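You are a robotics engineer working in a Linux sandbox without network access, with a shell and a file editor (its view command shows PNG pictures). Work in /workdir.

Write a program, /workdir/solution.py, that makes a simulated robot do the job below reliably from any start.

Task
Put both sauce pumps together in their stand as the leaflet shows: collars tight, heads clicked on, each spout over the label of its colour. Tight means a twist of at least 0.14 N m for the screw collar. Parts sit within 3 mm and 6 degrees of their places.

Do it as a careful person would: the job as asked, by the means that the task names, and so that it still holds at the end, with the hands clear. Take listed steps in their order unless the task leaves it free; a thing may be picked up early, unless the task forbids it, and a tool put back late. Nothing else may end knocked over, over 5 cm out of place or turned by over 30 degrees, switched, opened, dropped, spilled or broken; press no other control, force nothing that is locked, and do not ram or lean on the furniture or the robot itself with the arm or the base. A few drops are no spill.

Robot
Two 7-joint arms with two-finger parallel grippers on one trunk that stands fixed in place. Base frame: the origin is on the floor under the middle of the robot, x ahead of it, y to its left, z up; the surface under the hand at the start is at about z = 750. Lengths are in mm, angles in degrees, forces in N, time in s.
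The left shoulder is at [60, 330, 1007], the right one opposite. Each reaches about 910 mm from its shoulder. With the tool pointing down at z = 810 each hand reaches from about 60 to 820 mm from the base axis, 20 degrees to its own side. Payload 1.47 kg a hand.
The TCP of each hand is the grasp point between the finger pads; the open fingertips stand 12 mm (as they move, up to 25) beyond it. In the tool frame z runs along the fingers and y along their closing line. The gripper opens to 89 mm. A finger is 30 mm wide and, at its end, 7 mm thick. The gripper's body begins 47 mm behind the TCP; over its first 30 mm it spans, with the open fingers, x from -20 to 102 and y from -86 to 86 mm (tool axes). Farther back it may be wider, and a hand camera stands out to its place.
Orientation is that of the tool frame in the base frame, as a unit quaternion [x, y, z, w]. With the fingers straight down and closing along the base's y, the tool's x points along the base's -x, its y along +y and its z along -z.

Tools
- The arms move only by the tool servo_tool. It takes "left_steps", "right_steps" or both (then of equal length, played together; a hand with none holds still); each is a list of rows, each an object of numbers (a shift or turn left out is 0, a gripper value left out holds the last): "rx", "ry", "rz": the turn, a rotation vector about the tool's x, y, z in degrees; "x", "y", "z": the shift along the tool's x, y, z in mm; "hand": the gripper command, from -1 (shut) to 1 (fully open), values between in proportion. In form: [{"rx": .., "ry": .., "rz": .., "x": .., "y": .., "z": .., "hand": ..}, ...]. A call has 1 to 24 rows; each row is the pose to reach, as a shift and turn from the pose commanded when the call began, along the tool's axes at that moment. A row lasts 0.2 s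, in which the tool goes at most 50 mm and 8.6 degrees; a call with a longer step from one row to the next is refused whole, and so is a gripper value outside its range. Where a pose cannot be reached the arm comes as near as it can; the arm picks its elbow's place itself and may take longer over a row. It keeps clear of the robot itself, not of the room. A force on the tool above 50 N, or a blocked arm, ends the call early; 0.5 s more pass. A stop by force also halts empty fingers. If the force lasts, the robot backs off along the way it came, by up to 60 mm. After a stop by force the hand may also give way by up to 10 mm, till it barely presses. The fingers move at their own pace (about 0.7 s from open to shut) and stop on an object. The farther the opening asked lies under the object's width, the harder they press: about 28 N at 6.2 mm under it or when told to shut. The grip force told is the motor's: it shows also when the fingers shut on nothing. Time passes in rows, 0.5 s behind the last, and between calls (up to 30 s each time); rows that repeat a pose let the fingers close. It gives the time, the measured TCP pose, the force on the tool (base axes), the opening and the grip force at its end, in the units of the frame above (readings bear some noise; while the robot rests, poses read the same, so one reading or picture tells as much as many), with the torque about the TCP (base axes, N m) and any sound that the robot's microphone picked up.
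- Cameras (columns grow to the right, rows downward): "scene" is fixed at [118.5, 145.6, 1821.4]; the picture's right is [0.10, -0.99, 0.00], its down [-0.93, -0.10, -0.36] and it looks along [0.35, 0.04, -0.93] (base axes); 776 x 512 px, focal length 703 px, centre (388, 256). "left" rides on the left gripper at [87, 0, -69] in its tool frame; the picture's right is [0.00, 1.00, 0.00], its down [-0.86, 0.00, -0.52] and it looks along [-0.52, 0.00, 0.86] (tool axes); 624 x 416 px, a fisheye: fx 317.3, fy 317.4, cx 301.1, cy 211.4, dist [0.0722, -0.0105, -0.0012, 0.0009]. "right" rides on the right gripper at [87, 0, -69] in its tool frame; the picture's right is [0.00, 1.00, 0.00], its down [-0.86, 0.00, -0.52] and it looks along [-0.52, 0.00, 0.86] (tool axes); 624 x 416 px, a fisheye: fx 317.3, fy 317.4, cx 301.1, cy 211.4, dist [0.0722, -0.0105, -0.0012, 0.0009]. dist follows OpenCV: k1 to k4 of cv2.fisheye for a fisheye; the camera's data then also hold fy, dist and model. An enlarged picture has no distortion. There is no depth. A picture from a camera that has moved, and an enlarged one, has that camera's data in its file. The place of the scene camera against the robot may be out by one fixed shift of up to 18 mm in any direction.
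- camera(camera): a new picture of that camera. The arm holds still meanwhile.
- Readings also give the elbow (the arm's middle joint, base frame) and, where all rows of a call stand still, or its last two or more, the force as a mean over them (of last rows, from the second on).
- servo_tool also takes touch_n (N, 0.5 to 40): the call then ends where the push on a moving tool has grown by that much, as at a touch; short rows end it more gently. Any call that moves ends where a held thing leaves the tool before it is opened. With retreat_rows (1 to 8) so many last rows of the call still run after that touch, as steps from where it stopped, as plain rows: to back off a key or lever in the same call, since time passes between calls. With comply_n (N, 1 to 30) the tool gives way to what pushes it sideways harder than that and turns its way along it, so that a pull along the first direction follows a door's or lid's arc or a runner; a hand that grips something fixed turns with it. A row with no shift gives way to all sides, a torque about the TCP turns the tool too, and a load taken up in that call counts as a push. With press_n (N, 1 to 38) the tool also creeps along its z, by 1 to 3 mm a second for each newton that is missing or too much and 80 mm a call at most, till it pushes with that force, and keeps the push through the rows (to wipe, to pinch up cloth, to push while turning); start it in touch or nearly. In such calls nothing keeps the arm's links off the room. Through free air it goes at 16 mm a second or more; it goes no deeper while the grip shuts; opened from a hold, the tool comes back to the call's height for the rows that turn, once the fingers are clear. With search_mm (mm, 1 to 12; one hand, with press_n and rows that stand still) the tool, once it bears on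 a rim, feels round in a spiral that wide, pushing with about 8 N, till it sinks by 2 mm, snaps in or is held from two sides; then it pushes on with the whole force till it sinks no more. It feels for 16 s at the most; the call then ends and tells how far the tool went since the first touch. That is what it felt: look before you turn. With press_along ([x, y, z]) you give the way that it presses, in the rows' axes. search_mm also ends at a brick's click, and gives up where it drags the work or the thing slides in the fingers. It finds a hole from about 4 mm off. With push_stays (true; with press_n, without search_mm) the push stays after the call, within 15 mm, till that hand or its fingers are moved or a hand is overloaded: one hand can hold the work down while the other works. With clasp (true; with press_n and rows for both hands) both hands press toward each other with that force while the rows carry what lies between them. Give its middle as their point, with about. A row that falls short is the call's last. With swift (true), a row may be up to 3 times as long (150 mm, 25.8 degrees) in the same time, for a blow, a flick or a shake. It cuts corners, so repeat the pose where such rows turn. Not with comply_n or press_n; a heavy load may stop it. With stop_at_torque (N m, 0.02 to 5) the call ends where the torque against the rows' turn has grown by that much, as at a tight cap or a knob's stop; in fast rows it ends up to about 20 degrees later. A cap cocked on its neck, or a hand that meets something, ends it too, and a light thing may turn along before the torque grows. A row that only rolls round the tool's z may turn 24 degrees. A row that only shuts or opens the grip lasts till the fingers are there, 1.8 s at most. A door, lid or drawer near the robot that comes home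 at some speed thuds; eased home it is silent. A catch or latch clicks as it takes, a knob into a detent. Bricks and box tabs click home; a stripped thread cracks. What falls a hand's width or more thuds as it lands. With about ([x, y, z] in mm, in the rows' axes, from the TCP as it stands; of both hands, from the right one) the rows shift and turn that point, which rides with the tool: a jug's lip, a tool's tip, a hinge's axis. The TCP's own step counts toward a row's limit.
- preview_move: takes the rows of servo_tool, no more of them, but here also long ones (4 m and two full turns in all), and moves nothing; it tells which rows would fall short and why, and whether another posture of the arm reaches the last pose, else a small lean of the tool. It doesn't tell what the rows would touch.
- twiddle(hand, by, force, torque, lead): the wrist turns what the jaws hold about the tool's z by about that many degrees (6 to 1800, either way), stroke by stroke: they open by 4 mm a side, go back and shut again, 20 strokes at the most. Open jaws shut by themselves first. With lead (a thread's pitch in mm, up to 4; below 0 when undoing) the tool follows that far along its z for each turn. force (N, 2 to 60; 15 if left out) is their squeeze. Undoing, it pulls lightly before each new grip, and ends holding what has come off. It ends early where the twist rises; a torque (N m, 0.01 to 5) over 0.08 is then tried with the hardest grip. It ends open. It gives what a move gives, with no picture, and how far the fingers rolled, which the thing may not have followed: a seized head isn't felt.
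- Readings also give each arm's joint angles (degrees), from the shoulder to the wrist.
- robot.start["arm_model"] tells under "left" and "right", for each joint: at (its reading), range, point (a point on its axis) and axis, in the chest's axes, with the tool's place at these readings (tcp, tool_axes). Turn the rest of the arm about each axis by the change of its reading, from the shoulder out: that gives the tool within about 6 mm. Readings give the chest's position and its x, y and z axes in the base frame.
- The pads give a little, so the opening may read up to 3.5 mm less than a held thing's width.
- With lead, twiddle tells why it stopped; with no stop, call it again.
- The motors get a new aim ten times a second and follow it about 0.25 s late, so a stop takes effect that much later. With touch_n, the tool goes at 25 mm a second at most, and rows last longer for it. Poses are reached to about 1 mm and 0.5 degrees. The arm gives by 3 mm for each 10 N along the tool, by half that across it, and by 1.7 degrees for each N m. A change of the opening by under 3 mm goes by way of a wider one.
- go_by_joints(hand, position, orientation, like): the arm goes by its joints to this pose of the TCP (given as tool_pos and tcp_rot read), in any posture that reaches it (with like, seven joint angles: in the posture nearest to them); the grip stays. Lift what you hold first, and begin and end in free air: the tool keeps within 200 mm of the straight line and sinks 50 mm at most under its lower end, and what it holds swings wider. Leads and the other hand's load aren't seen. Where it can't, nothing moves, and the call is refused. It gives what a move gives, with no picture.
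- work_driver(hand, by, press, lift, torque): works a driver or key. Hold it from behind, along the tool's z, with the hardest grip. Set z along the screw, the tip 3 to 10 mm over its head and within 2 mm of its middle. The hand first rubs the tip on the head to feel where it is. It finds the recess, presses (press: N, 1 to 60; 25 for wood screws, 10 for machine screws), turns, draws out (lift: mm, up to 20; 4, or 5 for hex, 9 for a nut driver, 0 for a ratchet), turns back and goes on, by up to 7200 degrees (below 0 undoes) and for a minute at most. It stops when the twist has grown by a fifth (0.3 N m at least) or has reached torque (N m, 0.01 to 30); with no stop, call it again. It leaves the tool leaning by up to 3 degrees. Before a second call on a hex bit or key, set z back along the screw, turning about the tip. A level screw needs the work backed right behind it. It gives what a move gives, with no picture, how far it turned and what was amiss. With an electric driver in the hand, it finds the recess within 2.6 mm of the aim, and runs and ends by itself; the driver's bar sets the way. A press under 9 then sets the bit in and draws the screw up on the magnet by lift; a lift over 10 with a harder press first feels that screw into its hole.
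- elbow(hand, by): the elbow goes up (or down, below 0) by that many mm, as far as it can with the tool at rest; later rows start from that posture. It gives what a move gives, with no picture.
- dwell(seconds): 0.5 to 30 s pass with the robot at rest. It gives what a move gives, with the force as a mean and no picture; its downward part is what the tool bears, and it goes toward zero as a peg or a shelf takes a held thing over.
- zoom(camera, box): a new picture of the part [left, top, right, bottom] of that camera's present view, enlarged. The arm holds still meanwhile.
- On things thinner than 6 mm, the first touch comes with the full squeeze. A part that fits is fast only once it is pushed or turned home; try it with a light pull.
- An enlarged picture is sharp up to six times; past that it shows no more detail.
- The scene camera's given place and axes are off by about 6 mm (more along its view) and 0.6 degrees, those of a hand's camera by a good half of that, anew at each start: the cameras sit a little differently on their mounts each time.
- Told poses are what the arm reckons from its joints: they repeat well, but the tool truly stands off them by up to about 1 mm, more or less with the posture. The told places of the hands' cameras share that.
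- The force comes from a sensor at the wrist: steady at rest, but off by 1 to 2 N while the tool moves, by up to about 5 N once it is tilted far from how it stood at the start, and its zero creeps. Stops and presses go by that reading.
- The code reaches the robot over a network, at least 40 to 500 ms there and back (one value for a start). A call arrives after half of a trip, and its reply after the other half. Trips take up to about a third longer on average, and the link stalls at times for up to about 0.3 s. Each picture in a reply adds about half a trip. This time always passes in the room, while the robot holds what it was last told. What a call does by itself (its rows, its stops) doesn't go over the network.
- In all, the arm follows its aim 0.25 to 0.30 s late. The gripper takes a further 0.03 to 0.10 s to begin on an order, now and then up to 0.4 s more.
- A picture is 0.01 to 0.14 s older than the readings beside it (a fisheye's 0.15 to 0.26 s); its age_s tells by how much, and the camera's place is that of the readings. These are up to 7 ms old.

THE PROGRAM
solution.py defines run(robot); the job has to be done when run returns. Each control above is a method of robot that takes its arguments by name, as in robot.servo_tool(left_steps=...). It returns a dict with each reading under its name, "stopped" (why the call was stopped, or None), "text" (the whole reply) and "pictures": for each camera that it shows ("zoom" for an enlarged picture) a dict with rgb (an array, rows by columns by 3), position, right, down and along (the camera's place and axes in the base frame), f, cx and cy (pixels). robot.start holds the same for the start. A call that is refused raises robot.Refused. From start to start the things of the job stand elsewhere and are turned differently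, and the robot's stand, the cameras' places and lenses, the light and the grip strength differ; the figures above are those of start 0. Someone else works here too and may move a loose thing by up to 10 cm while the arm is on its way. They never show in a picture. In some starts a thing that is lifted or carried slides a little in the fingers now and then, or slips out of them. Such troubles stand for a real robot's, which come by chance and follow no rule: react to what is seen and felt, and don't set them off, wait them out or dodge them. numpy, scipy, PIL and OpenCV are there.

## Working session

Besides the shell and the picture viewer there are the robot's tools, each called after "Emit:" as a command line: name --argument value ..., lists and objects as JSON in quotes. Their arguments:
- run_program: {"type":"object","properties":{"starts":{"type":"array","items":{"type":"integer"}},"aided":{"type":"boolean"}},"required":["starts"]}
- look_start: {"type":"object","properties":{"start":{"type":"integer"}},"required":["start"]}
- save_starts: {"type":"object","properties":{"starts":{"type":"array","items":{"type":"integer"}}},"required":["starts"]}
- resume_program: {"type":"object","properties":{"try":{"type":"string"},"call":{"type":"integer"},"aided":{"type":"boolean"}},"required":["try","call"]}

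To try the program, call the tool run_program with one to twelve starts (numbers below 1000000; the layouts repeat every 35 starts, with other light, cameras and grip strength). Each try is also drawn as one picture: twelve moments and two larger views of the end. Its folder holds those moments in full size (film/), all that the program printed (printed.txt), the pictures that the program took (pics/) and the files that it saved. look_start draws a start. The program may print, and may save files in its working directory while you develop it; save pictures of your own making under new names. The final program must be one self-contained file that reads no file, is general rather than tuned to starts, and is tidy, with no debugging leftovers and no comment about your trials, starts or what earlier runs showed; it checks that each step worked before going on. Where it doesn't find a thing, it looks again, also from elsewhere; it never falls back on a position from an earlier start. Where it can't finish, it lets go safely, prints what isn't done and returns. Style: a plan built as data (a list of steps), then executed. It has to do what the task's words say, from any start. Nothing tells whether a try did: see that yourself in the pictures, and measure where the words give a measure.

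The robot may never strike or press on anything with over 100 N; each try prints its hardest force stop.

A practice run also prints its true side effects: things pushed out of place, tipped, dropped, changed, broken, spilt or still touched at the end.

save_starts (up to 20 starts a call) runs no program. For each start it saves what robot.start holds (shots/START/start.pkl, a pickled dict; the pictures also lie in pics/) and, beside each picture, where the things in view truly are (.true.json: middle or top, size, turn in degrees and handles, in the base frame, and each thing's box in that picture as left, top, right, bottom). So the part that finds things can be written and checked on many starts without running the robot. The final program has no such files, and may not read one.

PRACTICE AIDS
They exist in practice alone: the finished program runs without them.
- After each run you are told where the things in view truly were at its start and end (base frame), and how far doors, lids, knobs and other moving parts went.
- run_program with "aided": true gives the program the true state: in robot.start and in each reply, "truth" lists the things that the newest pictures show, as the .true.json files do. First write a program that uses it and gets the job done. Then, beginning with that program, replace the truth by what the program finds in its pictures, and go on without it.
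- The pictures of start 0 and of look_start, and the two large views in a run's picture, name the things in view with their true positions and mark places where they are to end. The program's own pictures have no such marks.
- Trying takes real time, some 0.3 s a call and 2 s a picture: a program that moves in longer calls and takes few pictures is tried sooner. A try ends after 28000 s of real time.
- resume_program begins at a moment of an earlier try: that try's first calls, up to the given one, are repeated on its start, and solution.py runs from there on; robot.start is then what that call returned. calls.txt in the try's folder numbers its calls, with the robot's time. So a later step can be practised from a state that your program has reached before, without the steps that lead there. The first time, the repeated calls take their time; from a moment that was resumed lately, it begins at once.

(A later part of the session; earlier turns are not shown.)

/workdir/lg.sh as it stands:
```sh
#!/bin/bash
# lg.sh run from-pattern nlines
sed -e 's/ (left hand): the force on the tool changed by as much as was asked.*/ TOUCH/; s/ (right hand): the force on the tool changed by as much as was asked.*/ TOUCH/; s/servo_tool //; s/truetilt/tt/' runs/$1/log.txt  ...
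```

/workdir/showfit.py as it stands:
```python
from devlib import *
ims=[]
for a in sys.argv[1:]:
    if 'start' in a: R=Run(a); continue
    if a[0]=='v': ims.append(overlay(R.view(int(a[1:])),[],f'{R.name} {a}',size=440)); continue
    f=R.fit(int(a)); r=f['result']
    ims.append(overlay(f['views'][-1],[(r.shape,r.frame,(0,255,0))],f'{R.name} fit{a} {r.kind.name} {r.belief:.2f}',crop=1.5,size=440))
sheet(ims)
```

View /workdir/v/a.png

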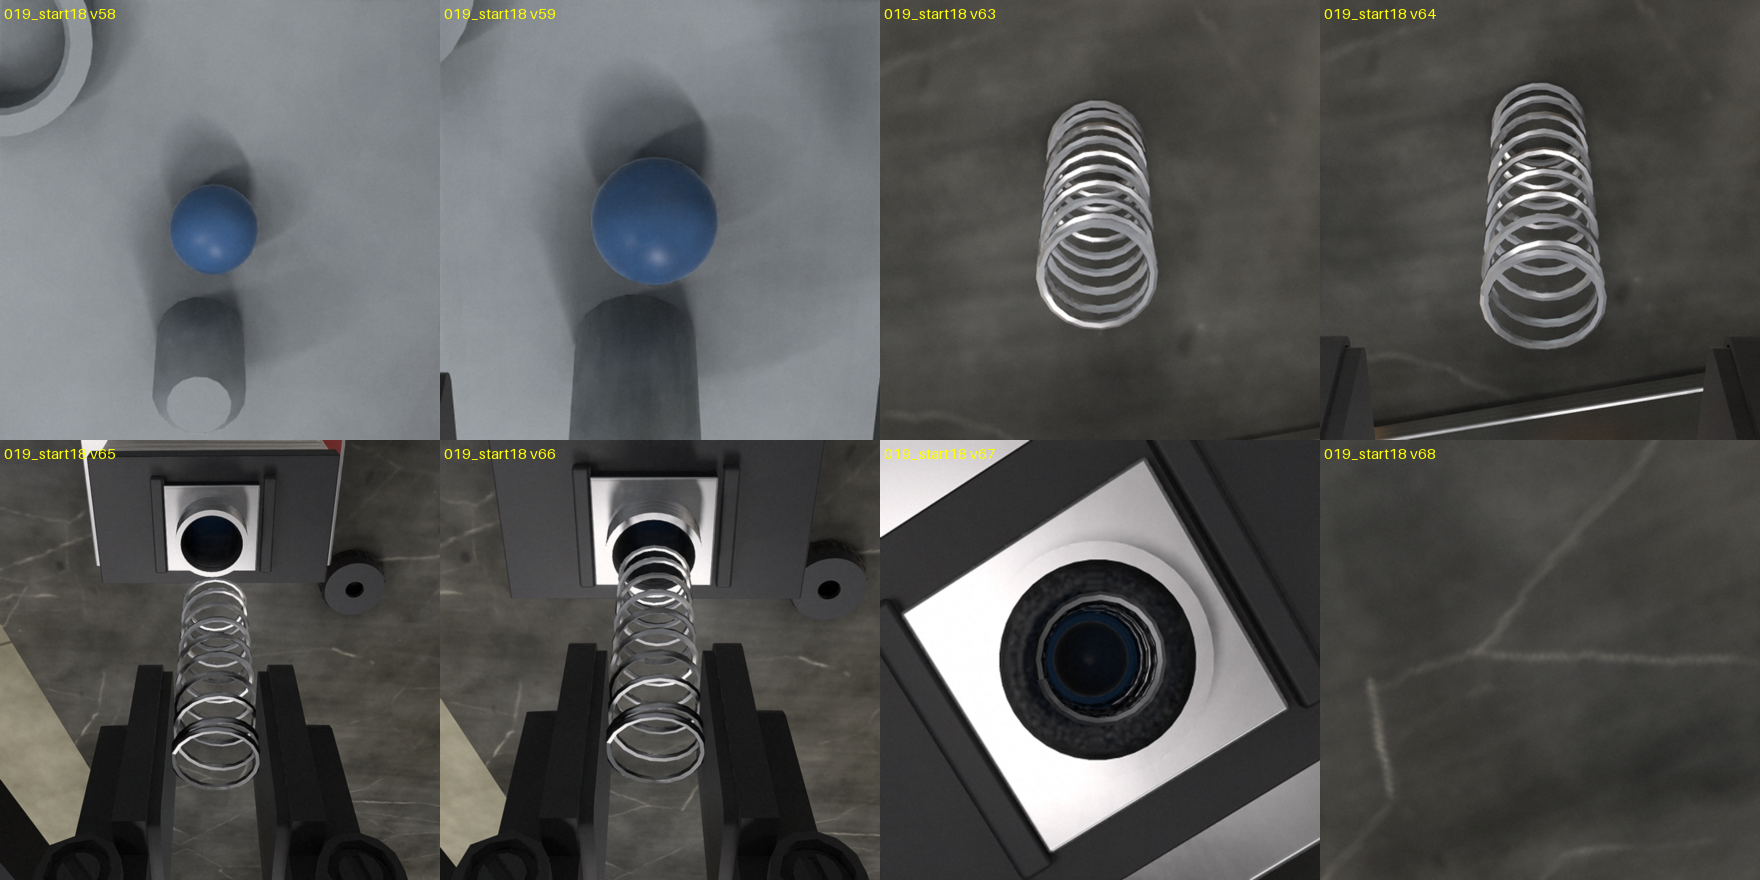

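```bash
cd /workdir && ./lg.sh 019_start9 "fit the head of the red" 60; grep -n "^ *27[6-9] \|^#27[6-9]\|^27[6-9]" runs/019_start18/calls.txt | cut -c1-250
```

```text
 1067 #526 == fit the head of the red pump
 1067 #526 pick red head [434.9 10. 763. ] t0 cost 2.7 right tilt 15 yaw 134 tip [3.1 0.8 9.8] w32.9
 1080 #533 fit115 v107 red head b=3.42 d=[-1. 0.5 -0.4] r=[ 0. -0.2 -0.1] tilt 0.4 err [-0.1 0.5 0.5] tt 0
 1086 #536 fit116 v108 red head b=3.37 d=[-0.1 -0. -0.1] r=[-0.2 0. -0.1] tilt 0.5 err [-0.2 0.5 0.5] tt 0
 1092 #540 gap 31.6 sq 27.5
 1092 #540 insert head red [557.1 126.7 893.5]
 1098 #544 fit117 v109 held red head b=2.81 d=[ 0.2 -0.1 -0.2] r=[ 0. -0.1 0.5] tilt 0.2 err [-0.2 -0.7 -0.8] tt 1
 1098 #544 fit118 v109 collar b=1.72 d=[-2.2 0.9 -0.2] r=[-0. 0. 0.] tilt 1.0 err [-0.9 -0.5 1.1] tt 0
 1098 #544 fit119 v109 plunger b=2.33 d=[ 0.2 -0. 0.1] r=[ 0. 0.4 -0. ] tilt 0.4 err [-0.3 -0.6 0. ] tt 0
 1102 #547 fit120 v110 held red head b=2.56 d=[-0.2 -0. -0.4] r=[ 0.1 -0.2 0.1] tilt 0.3 err [-0.3 0.2 -0.1] tt 1
 1102 #547 fit121 v110 collar b=1.60 d=[-0.4 0.1 -0.2] r=[-0. 0. 0.] tilt 1.0 err [-1.3 -0.3 1. ] tt 0
 1102 #547 fit122 v110 plunger b=2.18 d=[ 0.4 -0.1 0.1] r=[ 0.2 0.7 -0. ] tilt 0.7 err [-0.6 -0.6 0. ] tt 0
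 1105 #549 . [546. 126. 933.2] F [0. 1. 0.2] gap 31.6 ['stopped in row 9 : TOUCH']
 1110 #550 . [547.8 126.3 926.4] F [0. 0.8 1.1] gap 31.6 ['heard: snap', 'stopped in row 20 : TOUCH']
 1112 #551 let_go foot [555.3 127.5 894.4]
 1115 #553 install head red misfit [-0.5 -0.2 0.8 -0.2 -0.4 -0.5]
 1115 #553 == fit the head of the green pump
 1115 #553 pick green head [ 401.3 -332.4 770. ] t0 cost 0.8 right tilt 0 yaw -53 tip [ 0. -0. 11.] w32.9
 1124 #559 fit123 v111 green head b=3.17 d=[-0.1 -0.2 0.1] r=[ 0. -0. 0.2] tilt 0.4 
 1130 #562 fit124 v112 green head b=3.08 d=[ 0.1 -0. 0.2] r=[0.1 0.1 0.1] tilt 0.2 
 1136 #566 gap 31.6 sq 27.6
 1136 #566 insert head green [547.5 37.6 893.5]
 1143 #570 fit125 v113 held green head b=2.54 d=[-0.3 -0.1 0. ] r=[0.1 0.1 1. ] tilt 0.3 
 1143 #570 fit126 v113 collar b=1.47 d=[ 2.4 -0.7 -0.2] r=[ 0. -0. 0.] tilt 0.7 err [1.4 0.2 0.9] tt 0
 1143 #570 fit127 v113 plunger b=2.48 d=[-0.2 0.3 0. ] r=[-0.4 -0.3 0. ] tilt 0.6 err [ 0.8 -0.2 -0.1] tt 0
 1147 #573 fit128 v114 held green head b=2.86 d=[ 0.2 -0.3 -0.2] r=[-0.1 0.1 0.2] tilt 0.3 
 1147 #573 fit129 v114 collar b=1.54 d=[ 0.2 -0.3 -0.1] r=[ 0. -0. 0.] tilt 0.7 err [ 1.6 -0.1 0.7] tt 0
 1147 #573 fit130 v114 plunger b=2.44 d=[-0.3 0.4 0.1] r=[-0.6 -0.5 0. ] tilt 0.8 err [ 1. -0.3 -0. ] tt 0
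 1151 #575 . [551.1 35.8 935.4] F [-0.1 0.6 -0.3] gap 31.6 ['stopped in row 8 : TOUCH']
 1155 #576 . [552.5 36.4 928.8] F [-0.9 0.5 2. ] gap 31.6 ['heard: snap', 'stopped in row 17 : TOUCH']
 1156 #577 let_go foot [550.5 36.5 894. ]
 1158 #579 install head green misfit [ 0.1 -0.4 0.6 -0. -0.5 -0. ]
 1158 #579 == see that the red spout is over its label
 1174 #588 fit131 v116 stand b=1.80 d=[ 0.3 -0.1 -0.3] r=[-0. 0.1 0. ] tilt 0.1 err [ 1.5 -0.8 -0.3] tt 0
 1174 #588 fit132 v116 collar b=1.26 d=[-1.6 0.7 -0.1] r=[-0. 0. 0.] tilt 1.0 err [ 1. -0.7 0.8] tt 0
 1174 #588 fit133 v116 red head b=2.12 d=[-1. 0.6 1.5] r=[-0.2 0.8 0.2] tilt 1.1 err [ 0.6 -0.2 -0.3] tt 4
 1174 #588 spout red [-0.6 -0.2 1.2 -0. -1.1 -0.3] collar [-0.1 -0.4 -6.6 -0.8 0.6 1.7]
 1174 #588 == see that the green spout is over its label
 1184 #594 fit134 v118 stand b=1.50 d=[ 2.9 -1.1 -0.1] r=[-0. -0. 0.] tilt 0.0 err [ 1.6 -0.6 -0.1] tt 0
 1184 #594 fit135 v118 collar b=1.37 d=[-0.5 -0.3 0.1] r=[-0. -0. -0.] tilt 0.7 err [ 1.5 -0.3 0.8] tt 0
 1184 #594 fit136 v118 green head b=2.57 d=[-0.2 -0.1 0.4] r=[ 0. -0. -0.2] tilt 0.5 
 1184 #594 spout green [ 0.1 -0.4 0.4 -0. -0.5 -0.2] collar [-0.7 0.3 -6.6 0.5 -0.6 -0.7]
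 1190 #596 !! Both pumps are put together.
276:276 563.2 s servo_tool
277:277 564.9 s servo_tool
278:278 566.7 s servo_tool
279:279 572.4 s servo_tool
```

```bash
cd /workdir && ./lg.sh 019_start21 "fit the head of the red" 62
```

```text
 1647 #695 == fit the head of the red pump
 1647 #695 pick red head [ 362.8 -114.9 761.4] t83 cost 13.3 left tilt 9 yaw -95 tip [36. -3.7 15. ] w8.0
 1658 #701 fit125 v149 red head b=2.84 d=[0.3 0. 0.4] r=[-0.1 0.4 0.2] tilt 82.1 err [1.1 0.1 0.8] tt 83
 1665 #704 fit126 v150 red head b=2.75 d=[ 0.1 -0.1 0.1] r=[-0.1 -0.2 -0. ] tilt 82.3 err [1.2 0. 0.8] tt 83
 1673 #708 gap 8.4 sq 28.3
 1673 #708 set_down [552.4 520.4 763.9] tilt 25
 1681 #711 REFUSED row 3 steps farther than a row can; nothing moved
 1681 #711 !! While trying to fit the head of the red pump: row 3 steps farther than a row can; nothing moved.
 1681 #711 set_down [376.7 -92.5 763.8] tilt 82
 1689 #715 fit127 v151 held red head b=1.71 d=[ 0.3 -0.5 0.1] r=[ 0.8 -0. -1.6] tilt 82.3 err [ 0.6 -0.6 0.6] tt 82
 1694 #717 . [ 356.8 -124. 781.8] F [-0.8 -0.6 -0.1] gap 8.4 ['stopped in row 8 : TOUCH']
 1694 #717 let_go foot [376.7 -92.7 764.4]
 1698 #719 pick red head [ 363.3 -115.2 762.4] t82 cost 13.0 left tilt 12 yaw -93 tip [35. -3.9 15. ] w8.0
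 1706 #725 fit128 v152 red head b=3.00 d=[ 0.3 -0.1 0.2] r=[0.1 0.3 0.2] tilt 81.9 err [ 0.6 -0.3 1.5] tt 83
 1712 #728 fit129 v153 red head b=2.82 d=[ 0.1 0.1 -0.5] r=[ 0.3 -0.2 -0.1] tilt 82.1 err [ 0.7 -0.2 1. ] tt 83
 1721 #732 gap 8.4 sq 27.9
 1721 #732 set_down [552.4 520.4 763.9] tilt 25
 1735 #738 fit130 v154 held red head b=2.20 d=[-0.1 1.6 1. ] r=[-1.1 -1. -1.6] tilt 24.5 err [-0.8 1.4 0.3] tt 28
 1740 #740 . [527.7 544. 793.4] F [-1.2 -0.4 -0.9] gap 8.4 ['stopped in row 7 : TOUCH']
 1740 #740 let_go foot [552.7 520.3 766.6]
 1745 #744 fit131 v155 red head b=3.06 d=[4.2 3. 0.8] r=[ 1.2 0.1 -12.7] tilt 1.2 err [-1. 0.4 1.3] tt 0
 1745 #744 pick red head [545. 543.4 771.3] t1 cost 0.0 left tilt 1 yaw -73 tip [ 0. -0. 11.] w32.9
 1754 #749 fit132 v156 red head b=3.18 d=[ 1.4 0.4 -0.1] r=[-0.7 -0.1 -2.5] tilt 0.4 err [0.3 0.8 1.2] tt 0
 1760 #752 fit133 v157 red head b=3.04 d=[-0.1 0. -0.5] r=[-0.3 0.1 -0.3] tilt 0.1 err [0.2 0.8 0.7] tt 0
 1769 #756 gap 32.8 sq 28.0
 1769 #756 insert head red [417.8 276.6 893.1]
 1778 #760 fit134 v158 held red head b=3.11 d=[ 0.7 0.3 -0.2] r=[-0. -0.1 1.2] tilt 0.1 err [ 0.7 0.2 -0.3] tt 0
 1778 #760 fit135 v158 collar b=1.34 d=[-1.2 -2.1 0.1] r=[ 0.1 -0. 0. ] tilt 0.8 err [0.9 0.2 1.3] tt 0
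 1778 #760 fit136 v158 plunger b=2.46 d=[-0.5 -0.6 0.1] r=[ 1.1 -0.9 0. ] tilt 1.4 err [ 0.7 0.4 -0.2] tt 0
 1782 #763 fit137 v159 held red head b=3.08 d=[-0. 0.1 -0.2] r=[ 0.1 -0. -0. ] tilt 0.0 err [0. 0.6 0.6] tt 0
 1782 #763 fit138 v159 collar b=1.62 d=[-0. -0. -0.] r=[ 0. -0. 0.] tilt 0.9 err [0.8 0.2 1.3] tt 0
 1782 #763 fit139 v159 plunger b=2.42 d=[-0.6 -0.6 0.1] r=[ 1.1 -0.9 0. ] tilt 1.4 err [ 0.6 0.4 -0.2] tt 0
 1787 #765 . [416.5 273.3 935.6] F [-0.7 -0.1 -1.4] gap 32.8 ['stopped in row 8 : TOUCH']
 1791 #766 . [417.1 272.9 929.4] F [-0.8 -0.5 1. ] gap 32.8 ['heard: snap', 'stopped in row 14 : TOUCH']
 1792 #767 let_go foot [415.9 272. 894.5]
 1795 #769 install head red misfit [ 0.6 0.9 1.2 -0. -0.2 -0.4]
 1795 #769 == fit the head of the green pump
 1795 #769 pick green head [ 468.9 -272.6 762.4] t1 cost 3.3 left tilt 16 yaw -81 tip [-2.5 -0.7 11.3] w32.9
 1805 #775 fit140 v160 green head b=3.34 d=[ 0.4 -0.3 0.3] r=[0.1 0.2 0.1] tilt 0.9 
 1811 #778 fit141 v161 green head b=3.25 d=[-0. -0. 0.] r=[ 0.4 0.1 -0. ] tilt 0.5 
 1820 #782 gap 31.6 sq 27.9
 1820 #782 insert head green [508.4 262.3 893.3]
 1831 #787 fit142 v162 held green head b=2.31 d=[ 0.2 0.4 -0.1] r=[-0.3 -0.1 0.1] tilt 0.3 
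 1831 #787 fit143 v162 collar b=1.57 d=[ 1.1 1.7 -0.1] r=[ 0. -0. 0.] tilt 1.0 err [0. 0.6 1.1] tt 0
 1831 #787 fit144 v162 plunger b=2.44 d=[ 0.4 0.1 -0. ] r=[-0.1 0.8 -0. ] tilt 0.8 err [ 0.3 -0.3 -0.2] tt 1
 1835 #790 fit145 v163 held green head b=2.52 d=[-0.3 -0. -0.1] r=[-0.1 0.1 -0.3] tilt 0.1 
 1835 #790 fit146 v163 collar b=1.80 d=[-0.1 0.3 -0. ] r=[0. 0. 0.] tilt 1.0 err [-0.1 0.9 1. ] tt 0
 1835 #790 fit147 v163 plunger b=2.44 d=[ 0.5 -0.1 0. ] r=[ 0.1 0.8 -0. ] tilt 0.8 err [ 0.3 -0.1 -0.2] tt 1
 1840 #792 . [510.6 259.7 935.7] F [-0.7 -0.3 -1.2] gap 31.6 ['stopped in row 8 : TOUCH']
 1844 #793 . [511.2 258.9 929.7] F [-1.1 0.1 1. ] gap 31.6 ['heard: snap', 'stopped in row 14 : TOUCH']
 1845 #794 let_go foot [510. 263.5 894.5]
 1848 #796 install head green misfit [ 0.4 0.1 1.2 0.5 0. -0.5]
 1848 #796 == see that the red spout is over its label
 1863 #804 fit148 v165 stand b=1.47 d=[ 0.9 -2.2 0. ] r=[-0.7 -0.1 -0. ] tilt 0.7 err [0.6 0.6 0. ] tt 0
 1863 #804 fit149 v165 collar b=0.92 d=[-1. -0.7 0. ] r=[ 0. 0. -0.] tilt 0.9 err [0.7 0. 1.3] tt 0
 1863 #804 !! While trying to see that the red spout is over its label: the collar is not where it was thought to be.
 1863 #804 look_round [462.6 268.3 774. ]
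 1901 #828 scene4 5 views: missing {}
 1914 #835 fit150 v172 stand b=1.50 d=[-0.4 0. 0.3] r=[-0.2 0. -0. ] tilt 0.2 err [0.3 0.7 0.3] tt 0
 1914 #835 fit151 v172 collar b=0.83 d=[-0.8 -0.9 0. ] r=[0. 0. 0.] tilt 0.9 err [0.7 0.2 1.3] tt 0
 1914 #835 !! While trying to see that the red spout is over its label: the collar is not where it was thought to be.
 1914 #835 look_round [462.3 268.6 774. ]
 1954 #859 scene5 5 views: missing {}
```

```bash
cd /workdir && for r in 017_start3 017_start4 017_start5 018_start0 019_start20 019_start9; do echo $r; awk '/== fit the head of the red/,0' runs/$r/log.txt | grep "pick red\|pick green\| red head b=\|snap\|spout \(red\|green\) \[" | grep -v "held\|closer" | cut -c1-170 | tr -s ' ' | tail -9; done; python3 showfit.py 019_start9 133 v115 132 135 019_start21 149 151 v164 v171
```

```text
017_start3
017_start4
 2070 #816 fit105 v196 red head b=3.23 d=[-0.1 -0. -0.5] r=[ 0.2 -0.2 -0.2] tilt 0.7 err [ 1.9 -0.5 2.5] truetilt 0
 2112 #835 . servo_tool [535.3 145.3 931.3] F [-0.1 -0.1 0.9] gap 32.8 ['heard: snap', "stopped in row 17 (right hand): the force on the tool changed by as much as w
 2118 #840 fit110 v199 red head b=2.07 d=[2. 2. 1.6] r=[0.2 0.2 7.2] tilt 0.5 err [3.5 8.3 3.9] truetilt 1
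 2118 #840 pick red head [561.5 143.3 910.9] t1 cost 0.2 left tilt 1 yaw -134 tip [-0. 0. 10.] w32.7
 2133 #846 fit111 v200 red head b=2.21 d=[-1.7 -1.8 0.4] r=[ 0. 0.5 -2.1] tilt 0.7 err [1.8 6.5 4.3] truetilt 1
 2139 #849 fit112 v201 red head b=1.84 d=[ 0. 0.2 -1. ] r=[ 0.1 -0.2 0.1] tilt 0.7 err [1.9 6.7 3.3] truetilt 1
 2211 #891 pick red head [560.3 142.4 911. ] t5 cost 0.7 left tilt 5 yaw -19 tip [ 0. 0. 10.] w32.7
 2222 #896 fit115 v208 red head b=2.06 d=[ 0.3 -0.9 1.7] r=[ 0.7 0.9 -2.7] tilt 5.8 err [1.6 3.5 2.7] truetilt 5
 2228 #899 fit116 v209 red head b=2.10 d=[-0. -0.6 -0.4] r=[ 0.1 -0.1 -1.3] tilt 5.8 err [1.6 2.9 2.3] truetilt 5
017_start5
 1013 #486 fit105 v95 red head b=2.96 d=[-0.1 -0. -0.1] r=[-0.4 -0. -0.4] tilt 0.5 err [-1.3 1.1 2.3] truetilt 0
 1043 #501 . servo_tool [510.3 153.2 933.1] F [-0.3 -0.1 3.7] gap 32.9 ['heard: snap', "stopped in row 15 (left hand): the force on the tool changed by as much as wa
 1048 #506 fit110 v98 red head b=2.25 d=[-0.3 0.7 0.1] r=[-0.3 -0.2 -0.5] tilt 0.3 err [-2.4 -2.3 1.3] truetilt 0
 1048 #506 pick green head [ 461.5 -296.7 766.4] t4 cost 0.1 right tilt 4 yaw -110 tip [ 0. 0. 10.] w32.7
 1119 #549 pick green head [ 462.8 -296.8 762.5] t0 cost 0.1 right tilt 0 yaw -110 tip [ 0. 0. 10.] w32.7
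 1181 #591 pick green head [ 462.2 -296.2 762.5] t0 cost 0.1 right tilt 0 yaw -110 tip [ 0. 0. 10.] w32.7
 1238 #633 pick green head [ 461.6 -295.9 762.5] t0 cost 0.1 right tilt 0 yaw -110 tip [-0. 0. 10.] w32.7
 1298 #675 pick green head [ 461.3 -294.6 762.5] t0 cost 0.1 right tilt 0 yaw -110 tip [-0. 0. 10.] w32.7
 1358 #717 pick green head [ 460.6 -294.1 762.5] t0 cost 0.1 right tilt 0 yaw -110 tip [-0. 0. 10.] w32.7
018_start0
 1381 #558 pick red head [485.9 -13. 769.9] t0 cost 0.7 left tilt 0 yaw 38 tip [ 0. -0. 11.] w32.9
 1390 #564 fit121 v110 red head b=3.22 d=[0. 0.5 0. ] r=[ 0.1 0. -0. ] tilt 0.3 err [-0.1 0.5 -0. ] truetilt 0
 1396 #567 fit122 v111 red head b=3.27 d=[-0. 0.1 0.3] r=[ 0.1 0.1 -0. ] tilt 0.4 err [-0.1 0.6 0.3] truetilt 0
 1426 #581 . servo_tool [458.5 215.7 929.9] F [-2.1 -2.4 2.9] gap 31.4 ['heard: snap', 'stopped in row 15 : TOUCH']
 1431 #584 pick green head [ 415.7 -179.2 770.5] t0 cost 0.1 left tilt 0 yaw -142 tip [-0. 0. 11.] w32.9
 1479 #606 . servo_tool [538.5 258.5 928.8] F [-2. -2.8 3.5] gap 31.4 ['heard: snap', 'stopped in row 15 : TOUCH']
 1495 #617 fit139 v119 red head b=1.45 d=[-0.6 -0.6 -0.1] r=[-0. 0. -0.2] tilt 0.1 err [-0.1 0.6 -0.1] truetilt 1
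 1495 #617 spout red [ 0.6 -0.8 -0.1 0.1 0. 0.1] collar [-0.3 -1.2 -7.4 0.7 -0.2 -1.3]
019_start20
 1335 #645 pick red head [397.7 317.2 770.5] t0 cost 5.4 left tilt 0 yaw 11 tip [-5.8 1.6 15. ] w32.9
 1342 #651 fit122 v141 red head b=3.29 d=[0.2 0.4 0. ] r=[-0.2 0.1 0.2] tilt 0.2 err [-0. -0.5 0.6] truetilt 0
 1347 #654 fit123 v142 red head b=2.96 d=[-0. 0.1 -0.2] r=[-0.2 0.1 0.1] tilt 0.0 err [-0. -0.4 0.4] truetilt 0
 1372 #668 . servo_tool [342.1 433.4 932.4] F [-0.7 -0.3 1.3] gap 31.5 ['heard: snap', 'stopped in row 14 : TOUCH']
 1376 #671 pick green head [545.4 183.1 770.9] t0 cost 0.3 left tilt 0 yaw -13 tip [-0. -0. 11.] w32.9
 1413 #693 . servo_tool [400.5 503. 930. ] F [-1.5 -0.1 1.6] gap 31.5 ['heard: snap', 'stopped in row 14 : TOUCH']
 1469 #734 fit142 v157 red head b=1.79 d=[-0.5 1.6 -0.5] r=[0. 0. 0.] tilt 0.4 err [-0.2 -1.7 -0.5] truetilt 0
 1469 #734 spout red [ 0.1 -1. -0.4 -0. 0.4 -0.3] collar [ 1.3 -1.1 -7.1 0.5 0.9 0.4]
 1479 #740 spout green [-0.5 1.4 -0.4 0.3 -0.3 0.1] collar [ 0.5 0.7 -7.3 0.6 -1. 0.5]
019_start9
 1067 #526 pick red head [434.9 10. 763. ] t0 cost 2.7 right tilt 15 yaw 134 tip [3.1 0.8 9.8] w32.9
 1080 #533 fit115 v107 red head b=3.42 d=[-1. 0.5 -0.4] r=[ 0. -0.2 -0.1] tilt 0.4 err [-0.1 0.5 0.5] truetilt 0
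 1086 #536 fit116 v108 red head b=3.37 d=[-0.1 -0. -0.1] r=[-0.2 0. -0.1] tilt 0.5 err [-0.2 0.5 0.5] truetilt 0
 1110 #550 . servo_tool [547.8 126.3 926.4] F [0. 0.8 1.1] gap 31.6 ['heard: snap', 'stopped in row 20 : TOUCH']
 1115 #553 pick green head [ 401.3 -332.4 770. ] t0 cost 0.8 right tilt 0 yaw -53 tip [ 0. -0. 11.] w32.9
 1155 #576 . servo_tool [552.5 36.4 928.8] F [-0.9 0.5 2. ] gap 31.6 ['heard: snap', 'stopped in row 17 : TOUCH']
 1174 #588 fit133 v116 red head b=2.12 d=[-1. 0.6 1.5] r=[-0.2 0.8 0.2] tilt 1.1 err [ 0.6 -0.2 -0.3] truetilt 4
 1174 #588 spout red [-0.6 -0.2 1.2 -0. -1.1 -0.3] collar [-0.1 -0.4 -6.6 -0.8 0.6 1.7]
 1184 #594 spout green [ 0.1 -0.4 0.4 -0. -0.5 -0.2] collar [-0.7 0.3 -6.6 0.5 -0.6 -0.7]
```

View /workdir/v/a.png

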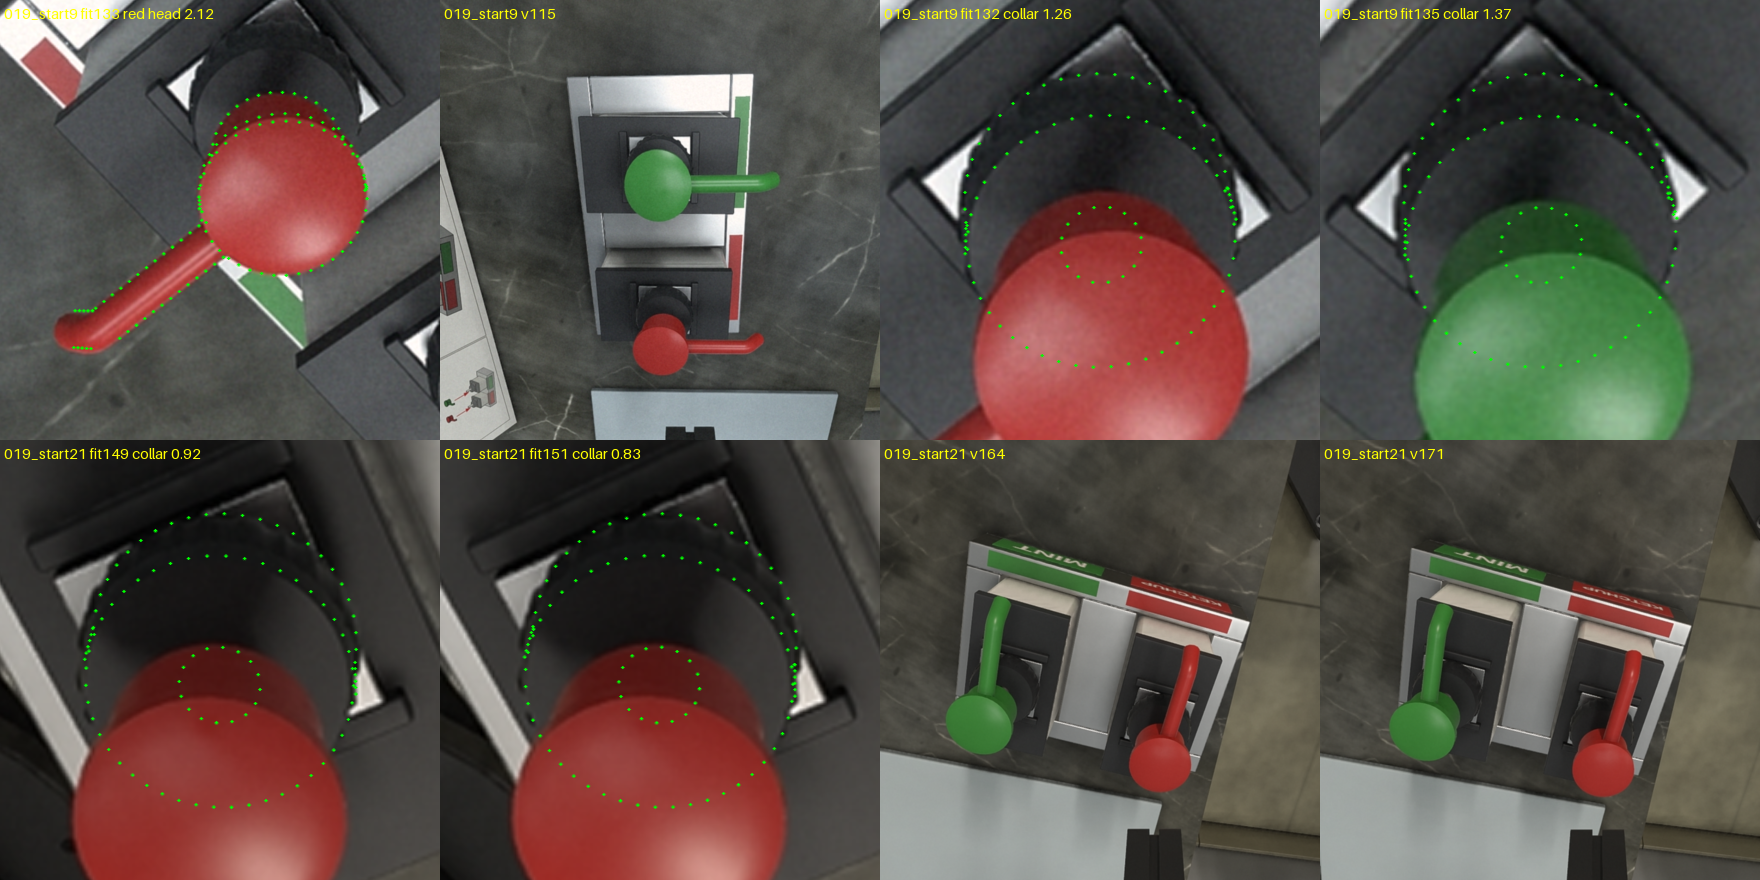

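```bash
cd /workdir && sed 's/servo_tool //; s/truetilt/tt/' runs/019_start14/log.txt | cut -c1-210 | tr -s ' ' | head -100
```

```text
 0 #0 == find the stand and the parts
 56 #34 scene0 10 views: jar:2.7 bar:2.7 gh:2.6 rh:2.5 spr:2.4 lid:2.7(t11) bal:2.3 lid:2.3 col:2.4(t22) plu:2.1 plu:2.0 missing {'jar': 1, 'barrel': 1, 'ball': 1, 'spring': 1, 'collar': 1}
 152 #65 fit0 v19 closer barrel b=1.01>0.22 at [213.3 14.2 775.7] tilt 86 err [-391.7 -74.8 -9.3] tt 61
 165 #71 fit1 v21 closer barrel b=0.83>0.69 at [816.1 241.8 758.8] tilt 98 err [211.1 152.8 -26.2] tt 61
 190 #77 fit2 v23 closer barrel b=1.75>1.90 at [605. 88.6 785.9] tilt 61 err [ 0. -0.4 0.9] tt 61
 190 #77 scene1 18 views: gh:2.8 rh:2.7 bar:2.7 jar:2.7 lid:2.4 col:2.2 lid:2.4(t12) bal:2.1 jar:2.4(t11) plu:2.0 col:2.3(t22) plu:1.9 spr:1.8 spr:1.8 bal:1.8 bar:1.9(t61) missing {}
 190 #77 == fit the jar of the red pump
 190 #77 pick jar [466.9 596.4 801.3] t0 cost 2.9 left tilt 0 yaw 2 tip [-0. -0. 67.] w52.0
 198 #81 fit3 v24 jar b=3.16 d=[-0.9 -0.3 -0.4] r=[0. 0. 0.2] tilt 0.1 err [ 0. -0.9 -1.1] tt 0
 202 #82 . [466.4 595.6 886.6] F [ 0. -0.3 0.5] gap 73.9 []
 203 #84 fit4 v25 jar b=2.75 d=[-0.1 0.2 -0.1] r=[0. 0.1 0. ] tilt 0.1 err [-0.1 -0.7 -1.2] tt 0
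 208 #86 . [465.7 596.3 845.8] F [-0.2 -0.1 0.4] gap 65.9 []
 211 #88 gap 52.1 sq 19.8
 211 #88 insert jar red [615.3 279.9 758. ]
 218 #93 fit5 v26 held jar b=0.30 d=[-2.9 1.5 1.7] r=[ 1.4 10.3 -1.9] tilt 10.2 err [-3.1 1.2 17.7] tt 0
 218 #93 !! While trying to fit the jar of the red pump: the jar does not lie in the fingers as it should.
 218 #93 set_down [466. 596.4 756.8] tilt 0
 219 #94 !! While trying to fit the jar of the red pump: the jar slipped out of the fingers.
 222 #96 look_round [615.3 279.4 978.8]
 258 #118 fit6 v33 closer jar b=0.81>0.13 at [506.7 346.9 796.8] tilt 90 err [-124.3 -70.1 2.8] tt 105
 268 #124 fit7 v35 closer jar b=0.80>0.21 at [531.4 415.9 806.1] tilt 0 err [-99.6 -1.1 12.1] tt 105
 268 #124 scene2 5 views: gh:2.8 rh:2.7 bar:2.7 col:2.2 bal:2.1 jar:2.4(t11) plu:2.0 col:2.3(t22) plu:1.9 spr:1.8 spr:1.8 bar:1.9(t61) lid:2.4 lid:1.0(t9) bal:1.6 missing {'jar': 1}
 268 #124 pick jar [753.4 522. 798.3] t11 cost 3.2 left tilt 32 yaw 58 tip [-0. 4.5 68.2] w52.0
 274 #129 fit8 v36 jar b=3.09 d=[-0.2 0.4 -0.6] r=[-0.4 -0. 0.1] tilt 10.7 err [ 1.2 -0.6 -0.3] tt 11
 278 #130 . [755.6 492. 874.1] F [-0.2 -0.3 0.3] gap 73.9 []
 279 #132 fit9 v37 jar b=2.90 d=[ 0. 0.1 -0.3] r=[0. 0. 0.] tilt 10.8 err [ 1.2 -0.5 -0.6] tt 11
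 283 #134 . [756.9 513.9 840.7] F [-0.4 -0.4 0. ] gap 65.9 []
 287 #136 gap 52.1 sq 19.7
 287 #136 insert jar red [615.5 279.8 758. ]
 294 #141 fit10 v38 held jar b=1.36 d=[-0.3 -0. 0.1] r=[-0.1 0.3 0.1] tilt 0.3 err [ 0.4 -0.2 -0.6] tt 1
 294 #141 fit11 v38 stand b=2.29 d=[ 0.2 1. -0.1] r=[0. 0. 0.1] tilt 0.0 err [ 0.6 -0.1 -0.1] tt 0
 296 #142 . [608.6 281.4 894.4] F [ 0.1 0.2 -0.4] gap 52.1 []
 297 #144 fit12 v39 held jar b=1.58 d=[-2. 0.5 1.4] r=[-0.4 3.3 -1. ] tilt 2.9 err [-1.3 -0.2 -0.1] tt 0
 297 #144 fit13 v39 stand b=2.29 d=[ 0.1 -0.5 -0.2] r=[ 0. 0. -0.1] tilt 0.0 err [ 0.7 -0.6 -0.2] tt 0
 301 #146 . [608.9 280.1 882. ] F [-0.4 -0.2 0.3] gap 52.1 ['stopped in row 7 : TOUCH']
 304 #148 . [610.9 279.2 882.3] F [0.1 0.2 1.1] gap 52.1 ['stopped in row 6 : TOUCH']
 307 #150 . [608.4 279.5 881.8] F [0. 0.1 1. ] gap 52.1 ['stopped in row 6 : TOUCH']
 309 #152 . [609.2 279.8 883.4] F [ 0.2 0.4 -0.3] gap 52.1 ['stopped in row 4 : TOUCH']
 312 #154 . [608.5 279.6 882.1] F [-0.4 0.1 0.7] gap 52.1 ['stopped in row 6 : TOUCH']
 315 #156 . [611.5 280.1 881.9] F [ 0.4 -1.9 0.2] gap 52.1 ['stopped in row 6 : TOUCH']
 317 #158 . [606.8 279.6 884. ] F [-0.3 2.2 0.6] gap 52.1 ['stopped in row 4 : TOUCH']
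 321 #163 fit14 v40 held jar b=1.71 d=[0.3 0. 0.6] r=[ 0.3 -0.3 -0.2] tilt 0.5 err [-0.7 0.4 0.8] tt 3
 321 #163 fit15 v40 stand b=2.10 d=[ 0. 0.3 -0. ] r=[0. 0. 0.1] tilt 0.0 err [ 0.7 -0.3 -0. ] tt 0
 324 #164 . [608.6 279.7 892. ] F [ 0.1 0.1 -0.2] gap 52.1 []
 325 #166 fit16 v41 held jar b=1.45 d=[-0.2 0. -0.3] r=[ 0.1 0.2 -0. ] tilt 0.1 err [-1.2 0.4 0.2] tt 3
 325 #166 fit17 v41 stand b=2.14 d=[ 0. -0.6 -0.1] r=[ 0. 0. -0.] tilt 0.0 err [ 0.7 -0.9 -0.1] tt 0
 329 #168 . [609. 279.8 882. ] F [-0.3 0. 0.6] gap 52.1 ['stopped in row 7 : TOUCH']
 331 #170 . [610.2 279. 882.5] F [0.3 0.6 0.2] gap 52.1 ['stopped in row 5 : TOUCH']
 333 #172 . [607. 278.5 885.2] F [-0.6 -0.1 0.9] gap 52.1 ['stopped in row 3 : TOUCH']
 336 #174 . [609. 277.3 885.7] F [0.1 0.5 0.3] gap 52.1 ['stopped in row 4 : TOUCH']
 339 #176 . [608.9 280.9 882.5] F [0.1 0.1 0.6] gap 52.1 ['stopped in row 7 : TOUCH']
 341 #178 . [611.3 279. 884.4] F [-0.3 0.1 -0.1] gap 52.1 ['stopped in row 4 : TOUCH']
 344 #180 . [606.7 278.3 885.6] F [-0.2 0.1 1.1] gap 52.1 ['stopped in row 5 : TOUCH']
 344 #180 !! While trying to fit the jar of the red pump: the jar did not go in.
 344 #180 set_down [745.8 526.1 754.1] tilt 11
 351 #185 fit18 v42 held jar b=1.91 d=[ 0. -0. -0.1] r=[-0.5 -0.1 0.2] tilt 10.8 err [-0.6 -1.9 0.5] tt 11
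 353 #186 . [757.8 512. 845.4] F [-0.3 -0.1 -1. ] gap 52.1 []
 355 #187 . [758.3 511.6 841.5] F [-0.2 -0.3 0.2] gap 52.1 ['stopped in row 5 : TOUCH']
 355 #187 let_go foot [746.1 525.4 757.5]
 358 #189 pick jar [745.8 526.1 794. ] t0 cost 0.9 left tilt 15 yaw 65 tip [-0. 2.3 67.3] w52.0
 363 #194 fit19 v43 jar b=0.40 d=[ 2.7 -1.8 2.4] r=[0.3 4.4 2.7] tilt 4.4 err [-6.4 0.3 -1.6] tt 11
 363 #194 !! While trying to fit the jar of the red pump: the jar is not where it was thought to be.
 366 #196 look_round [745.8 526.1 794. ]
 404 #218 fit20 v50 closer jar b=2.29>1.58 at [755.2 523.2 798.7] tilt 11 err [ 0.2 -0.8 0.7] tt 11
 444 #224 fit21 v52 closer jar b=1.15>0.18 at [683. 572.1 801.5] tilt 88 err [-72. 48.1 3.5] tt 11
 454 #230 fit22 v54 closer jar b=1.10>1.86 at [616.5 302.4 754.6] tilt 118 err [ -14.5 -114.6 -39.4] tt 105
 454 #230 scene3 5 views: gh:2.8 rh:2.7 bar:2.7 col:2.2 bal:2.1 plu:2.0 col:2.3(t22) plu:1.9 spr:1.8 spr:1.8 bar:1.9(t61) lid:2.4 lid:1.0(t9) bal:1.6 jar:1.6(t11) jar:1.9(t118) missing {}
 454 #230 pick jar [755.2 523.2 798.7] t11 cost 3.5 left tilt 32 yaw 59 tip [ 0. 4.5 68.2] w52.0
 479 #234 fit23 v55 jar b=3.06 d=[-0.2 0.1 -1.1] r=[-0.1 0.1 0.2] tilt 10.6 err [-0. -0.7 -0.5] tt 11
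 483 #235 . [756.9 493.6 874.5] F [ 0.1 -0.2 0.3] gap 73.5 []
 484 #237 fit24 v56 jar b=2.98 d=[ 0. 0. -0.3] r=[-0. 0. 0.1] tilt 10.6 err [-0. -0.7 -0.8] tt 11
 488 #239 . [760.1 514.8 839.9] F [-0.1 -0.3 0.2] gap 65.5 []
 492 #241 gap 52.1 sq 20.5
 492 #241 insert jar red [615.7 280.2 758. ]
 499 #246 fit25 v57 held jar b=1.63 d=[0.8 0.1 0.1] r=[-0.1 -0.6 -0.3] tilt 0.5 err [ 1.1 -0.8 -1.3] tt 0
 499 #246 fit26 v57 stand b=2.31 d=[-0.1 0.8 -0.1] r=[ 0. 0. -0.] tilt 0.0 err [ 0.6 -0. -0.1] tt 0
 501 #247 . [610. 280.4 894.8] F [ 0.1 -0.2 -0.5] gap 52.1 []
 502 #249 fit27 v58 held jar b=1.66 d=[-0.5 0.1 0. ] r=[ 0. 0.6 -0.1] tilt 0.5 err [ 0.5 -0.6 -1. ] tt 0
 502 #249 fit28 v58 stand b=2.32 d=[-0. -0.7 -0.2] r=[ 0. 0. -0.] tilt 0.0 err [ 0.6 -0.7 -0.2] tt 0
 508 #251 . [609.7 279.8 844.7] F [ 0.3 -0.6 0.3] gap 52.1 ['stopped in row 17 : TOUCH']
 508 #251 let_go foot [615.8 280.2 757.1]
 512 #255 fit29 v59 jar b=2.81 d=[ 0. -0.1 -0. ] r=[ 0.1 0.3 -0. ] tilt 0.3 err [ 0.8 0.1 -0.9] tt 0
 512 #255 install jar red misfit [ 0.3 0.1 -0.9 -0.2 0.2 -0. ]
 512 #255 == fit the jar of the green pump
 512 #255 !! While trying to fit the jar of the green pump: no jar is in sight that can be taken.
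 634 #323 fit30 v80 closer lid b=0.58>0.70 at [615.3 278. 857.4] tilt 0 err [ -3.7 -95. 93.4] tt 6
 634 #323 scene4 19 views: gh:2.5 rh:2.5 bar:2.3 col:2.2 bal:2.1 plu:2.0 col:2.4(t23) plu:2.2 spr:1.7 spr:1.6 bar:1.8(t62) lid:2.4 bal:1.6 jar:0.9(t119) missing {'lid': 1}
 711 #349 fit31 v88 closer lid b=0.59>0.73 at [615.5 278. 857.8] tilt 1 err [ -3.5 -95. 93.8] tt 6
 751 #355 fit32 v90 closer lid b=0.71>0.76 at [756.1 823.1 782.2] tilt 8 err [137.1 450.1 18.2] tt 6
 778 #361 fit33 v92 closer lid b=0.57>0.59 at [725.6 820.1 782.6] tilt 32 err [106.6 447.1 18.6] tt 6
 778 #361 scene5 25 views: gh:2.5 rh:2.5 bar:2.2 col:2.2 bal:2.1 plu:2.0 col:2.4(t23) plu:2.1 spr:1.7 spr:1.6 bar:1.9(t62) lid:2.4 bal:1.6 jar:0.9(t119) missing {'lid': 1}
 778 #361 !! While trying to fit the jar of the green pump: no jar is in sight that can be taken.
 911 #430 fit34 v111 closer lid b=0.70>0.72 at [428. 484.9 757.5] tilt 23 err [-191. 111.9 -6.5] tt 6
 941 #436 fit35 v113 closer jar b=0.68>0.24 at [643.7 258.5 803.1] tilt 0 err [ 28.7 -21.5 1.1] tt 0
 951 #442 fit36 v115 closer jar b=0.61>1.02 at [624.8 285.5 788. ] tilt 42 err [ 9.8 5.5 -14. ] tt 0
 983 #448 fit37 v117 closer jar b=0.66>1.13 at [435. 465.6 803.9] tilt 158 err [-196. 48.6 9.9] tt 105
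 983 #448 scene6 17 views: gh:2.6 rh:2.6 bar:2.3 col:2.1 bal:2.0 plu:2.1 col:2.2(t22) plu:2.2 spr:1.8 spr:1.7 bar:1.9(t62) lid:2.3 bal:1.7 missing {'jar': 1, 'lid': 1}
 1068 #484 fit38 v128 closer lid b=0.84>0.60 at [619.5 363.5 762.9] tilt 23 err [ 0.5 -9.5 -1.1] tt 6
 1086 #492 fit39 v130 closer lid b=0.72>0.59 at [428.6 524.2 771.7] tilt 0 err [-190.4 151.2 7.7] tt 6
 1117 #499 fit40 v132 closer jar b=0.69>0.25 at [643.7 260.9 803.4] tilt 0 err [ 28.7 -19.1 1.4] tt 0
```

```bash
cd /workdir && python3 showfit.py 019_start14 5 10 12 14 22 38 v28 v29
```

```text
(no output)
```

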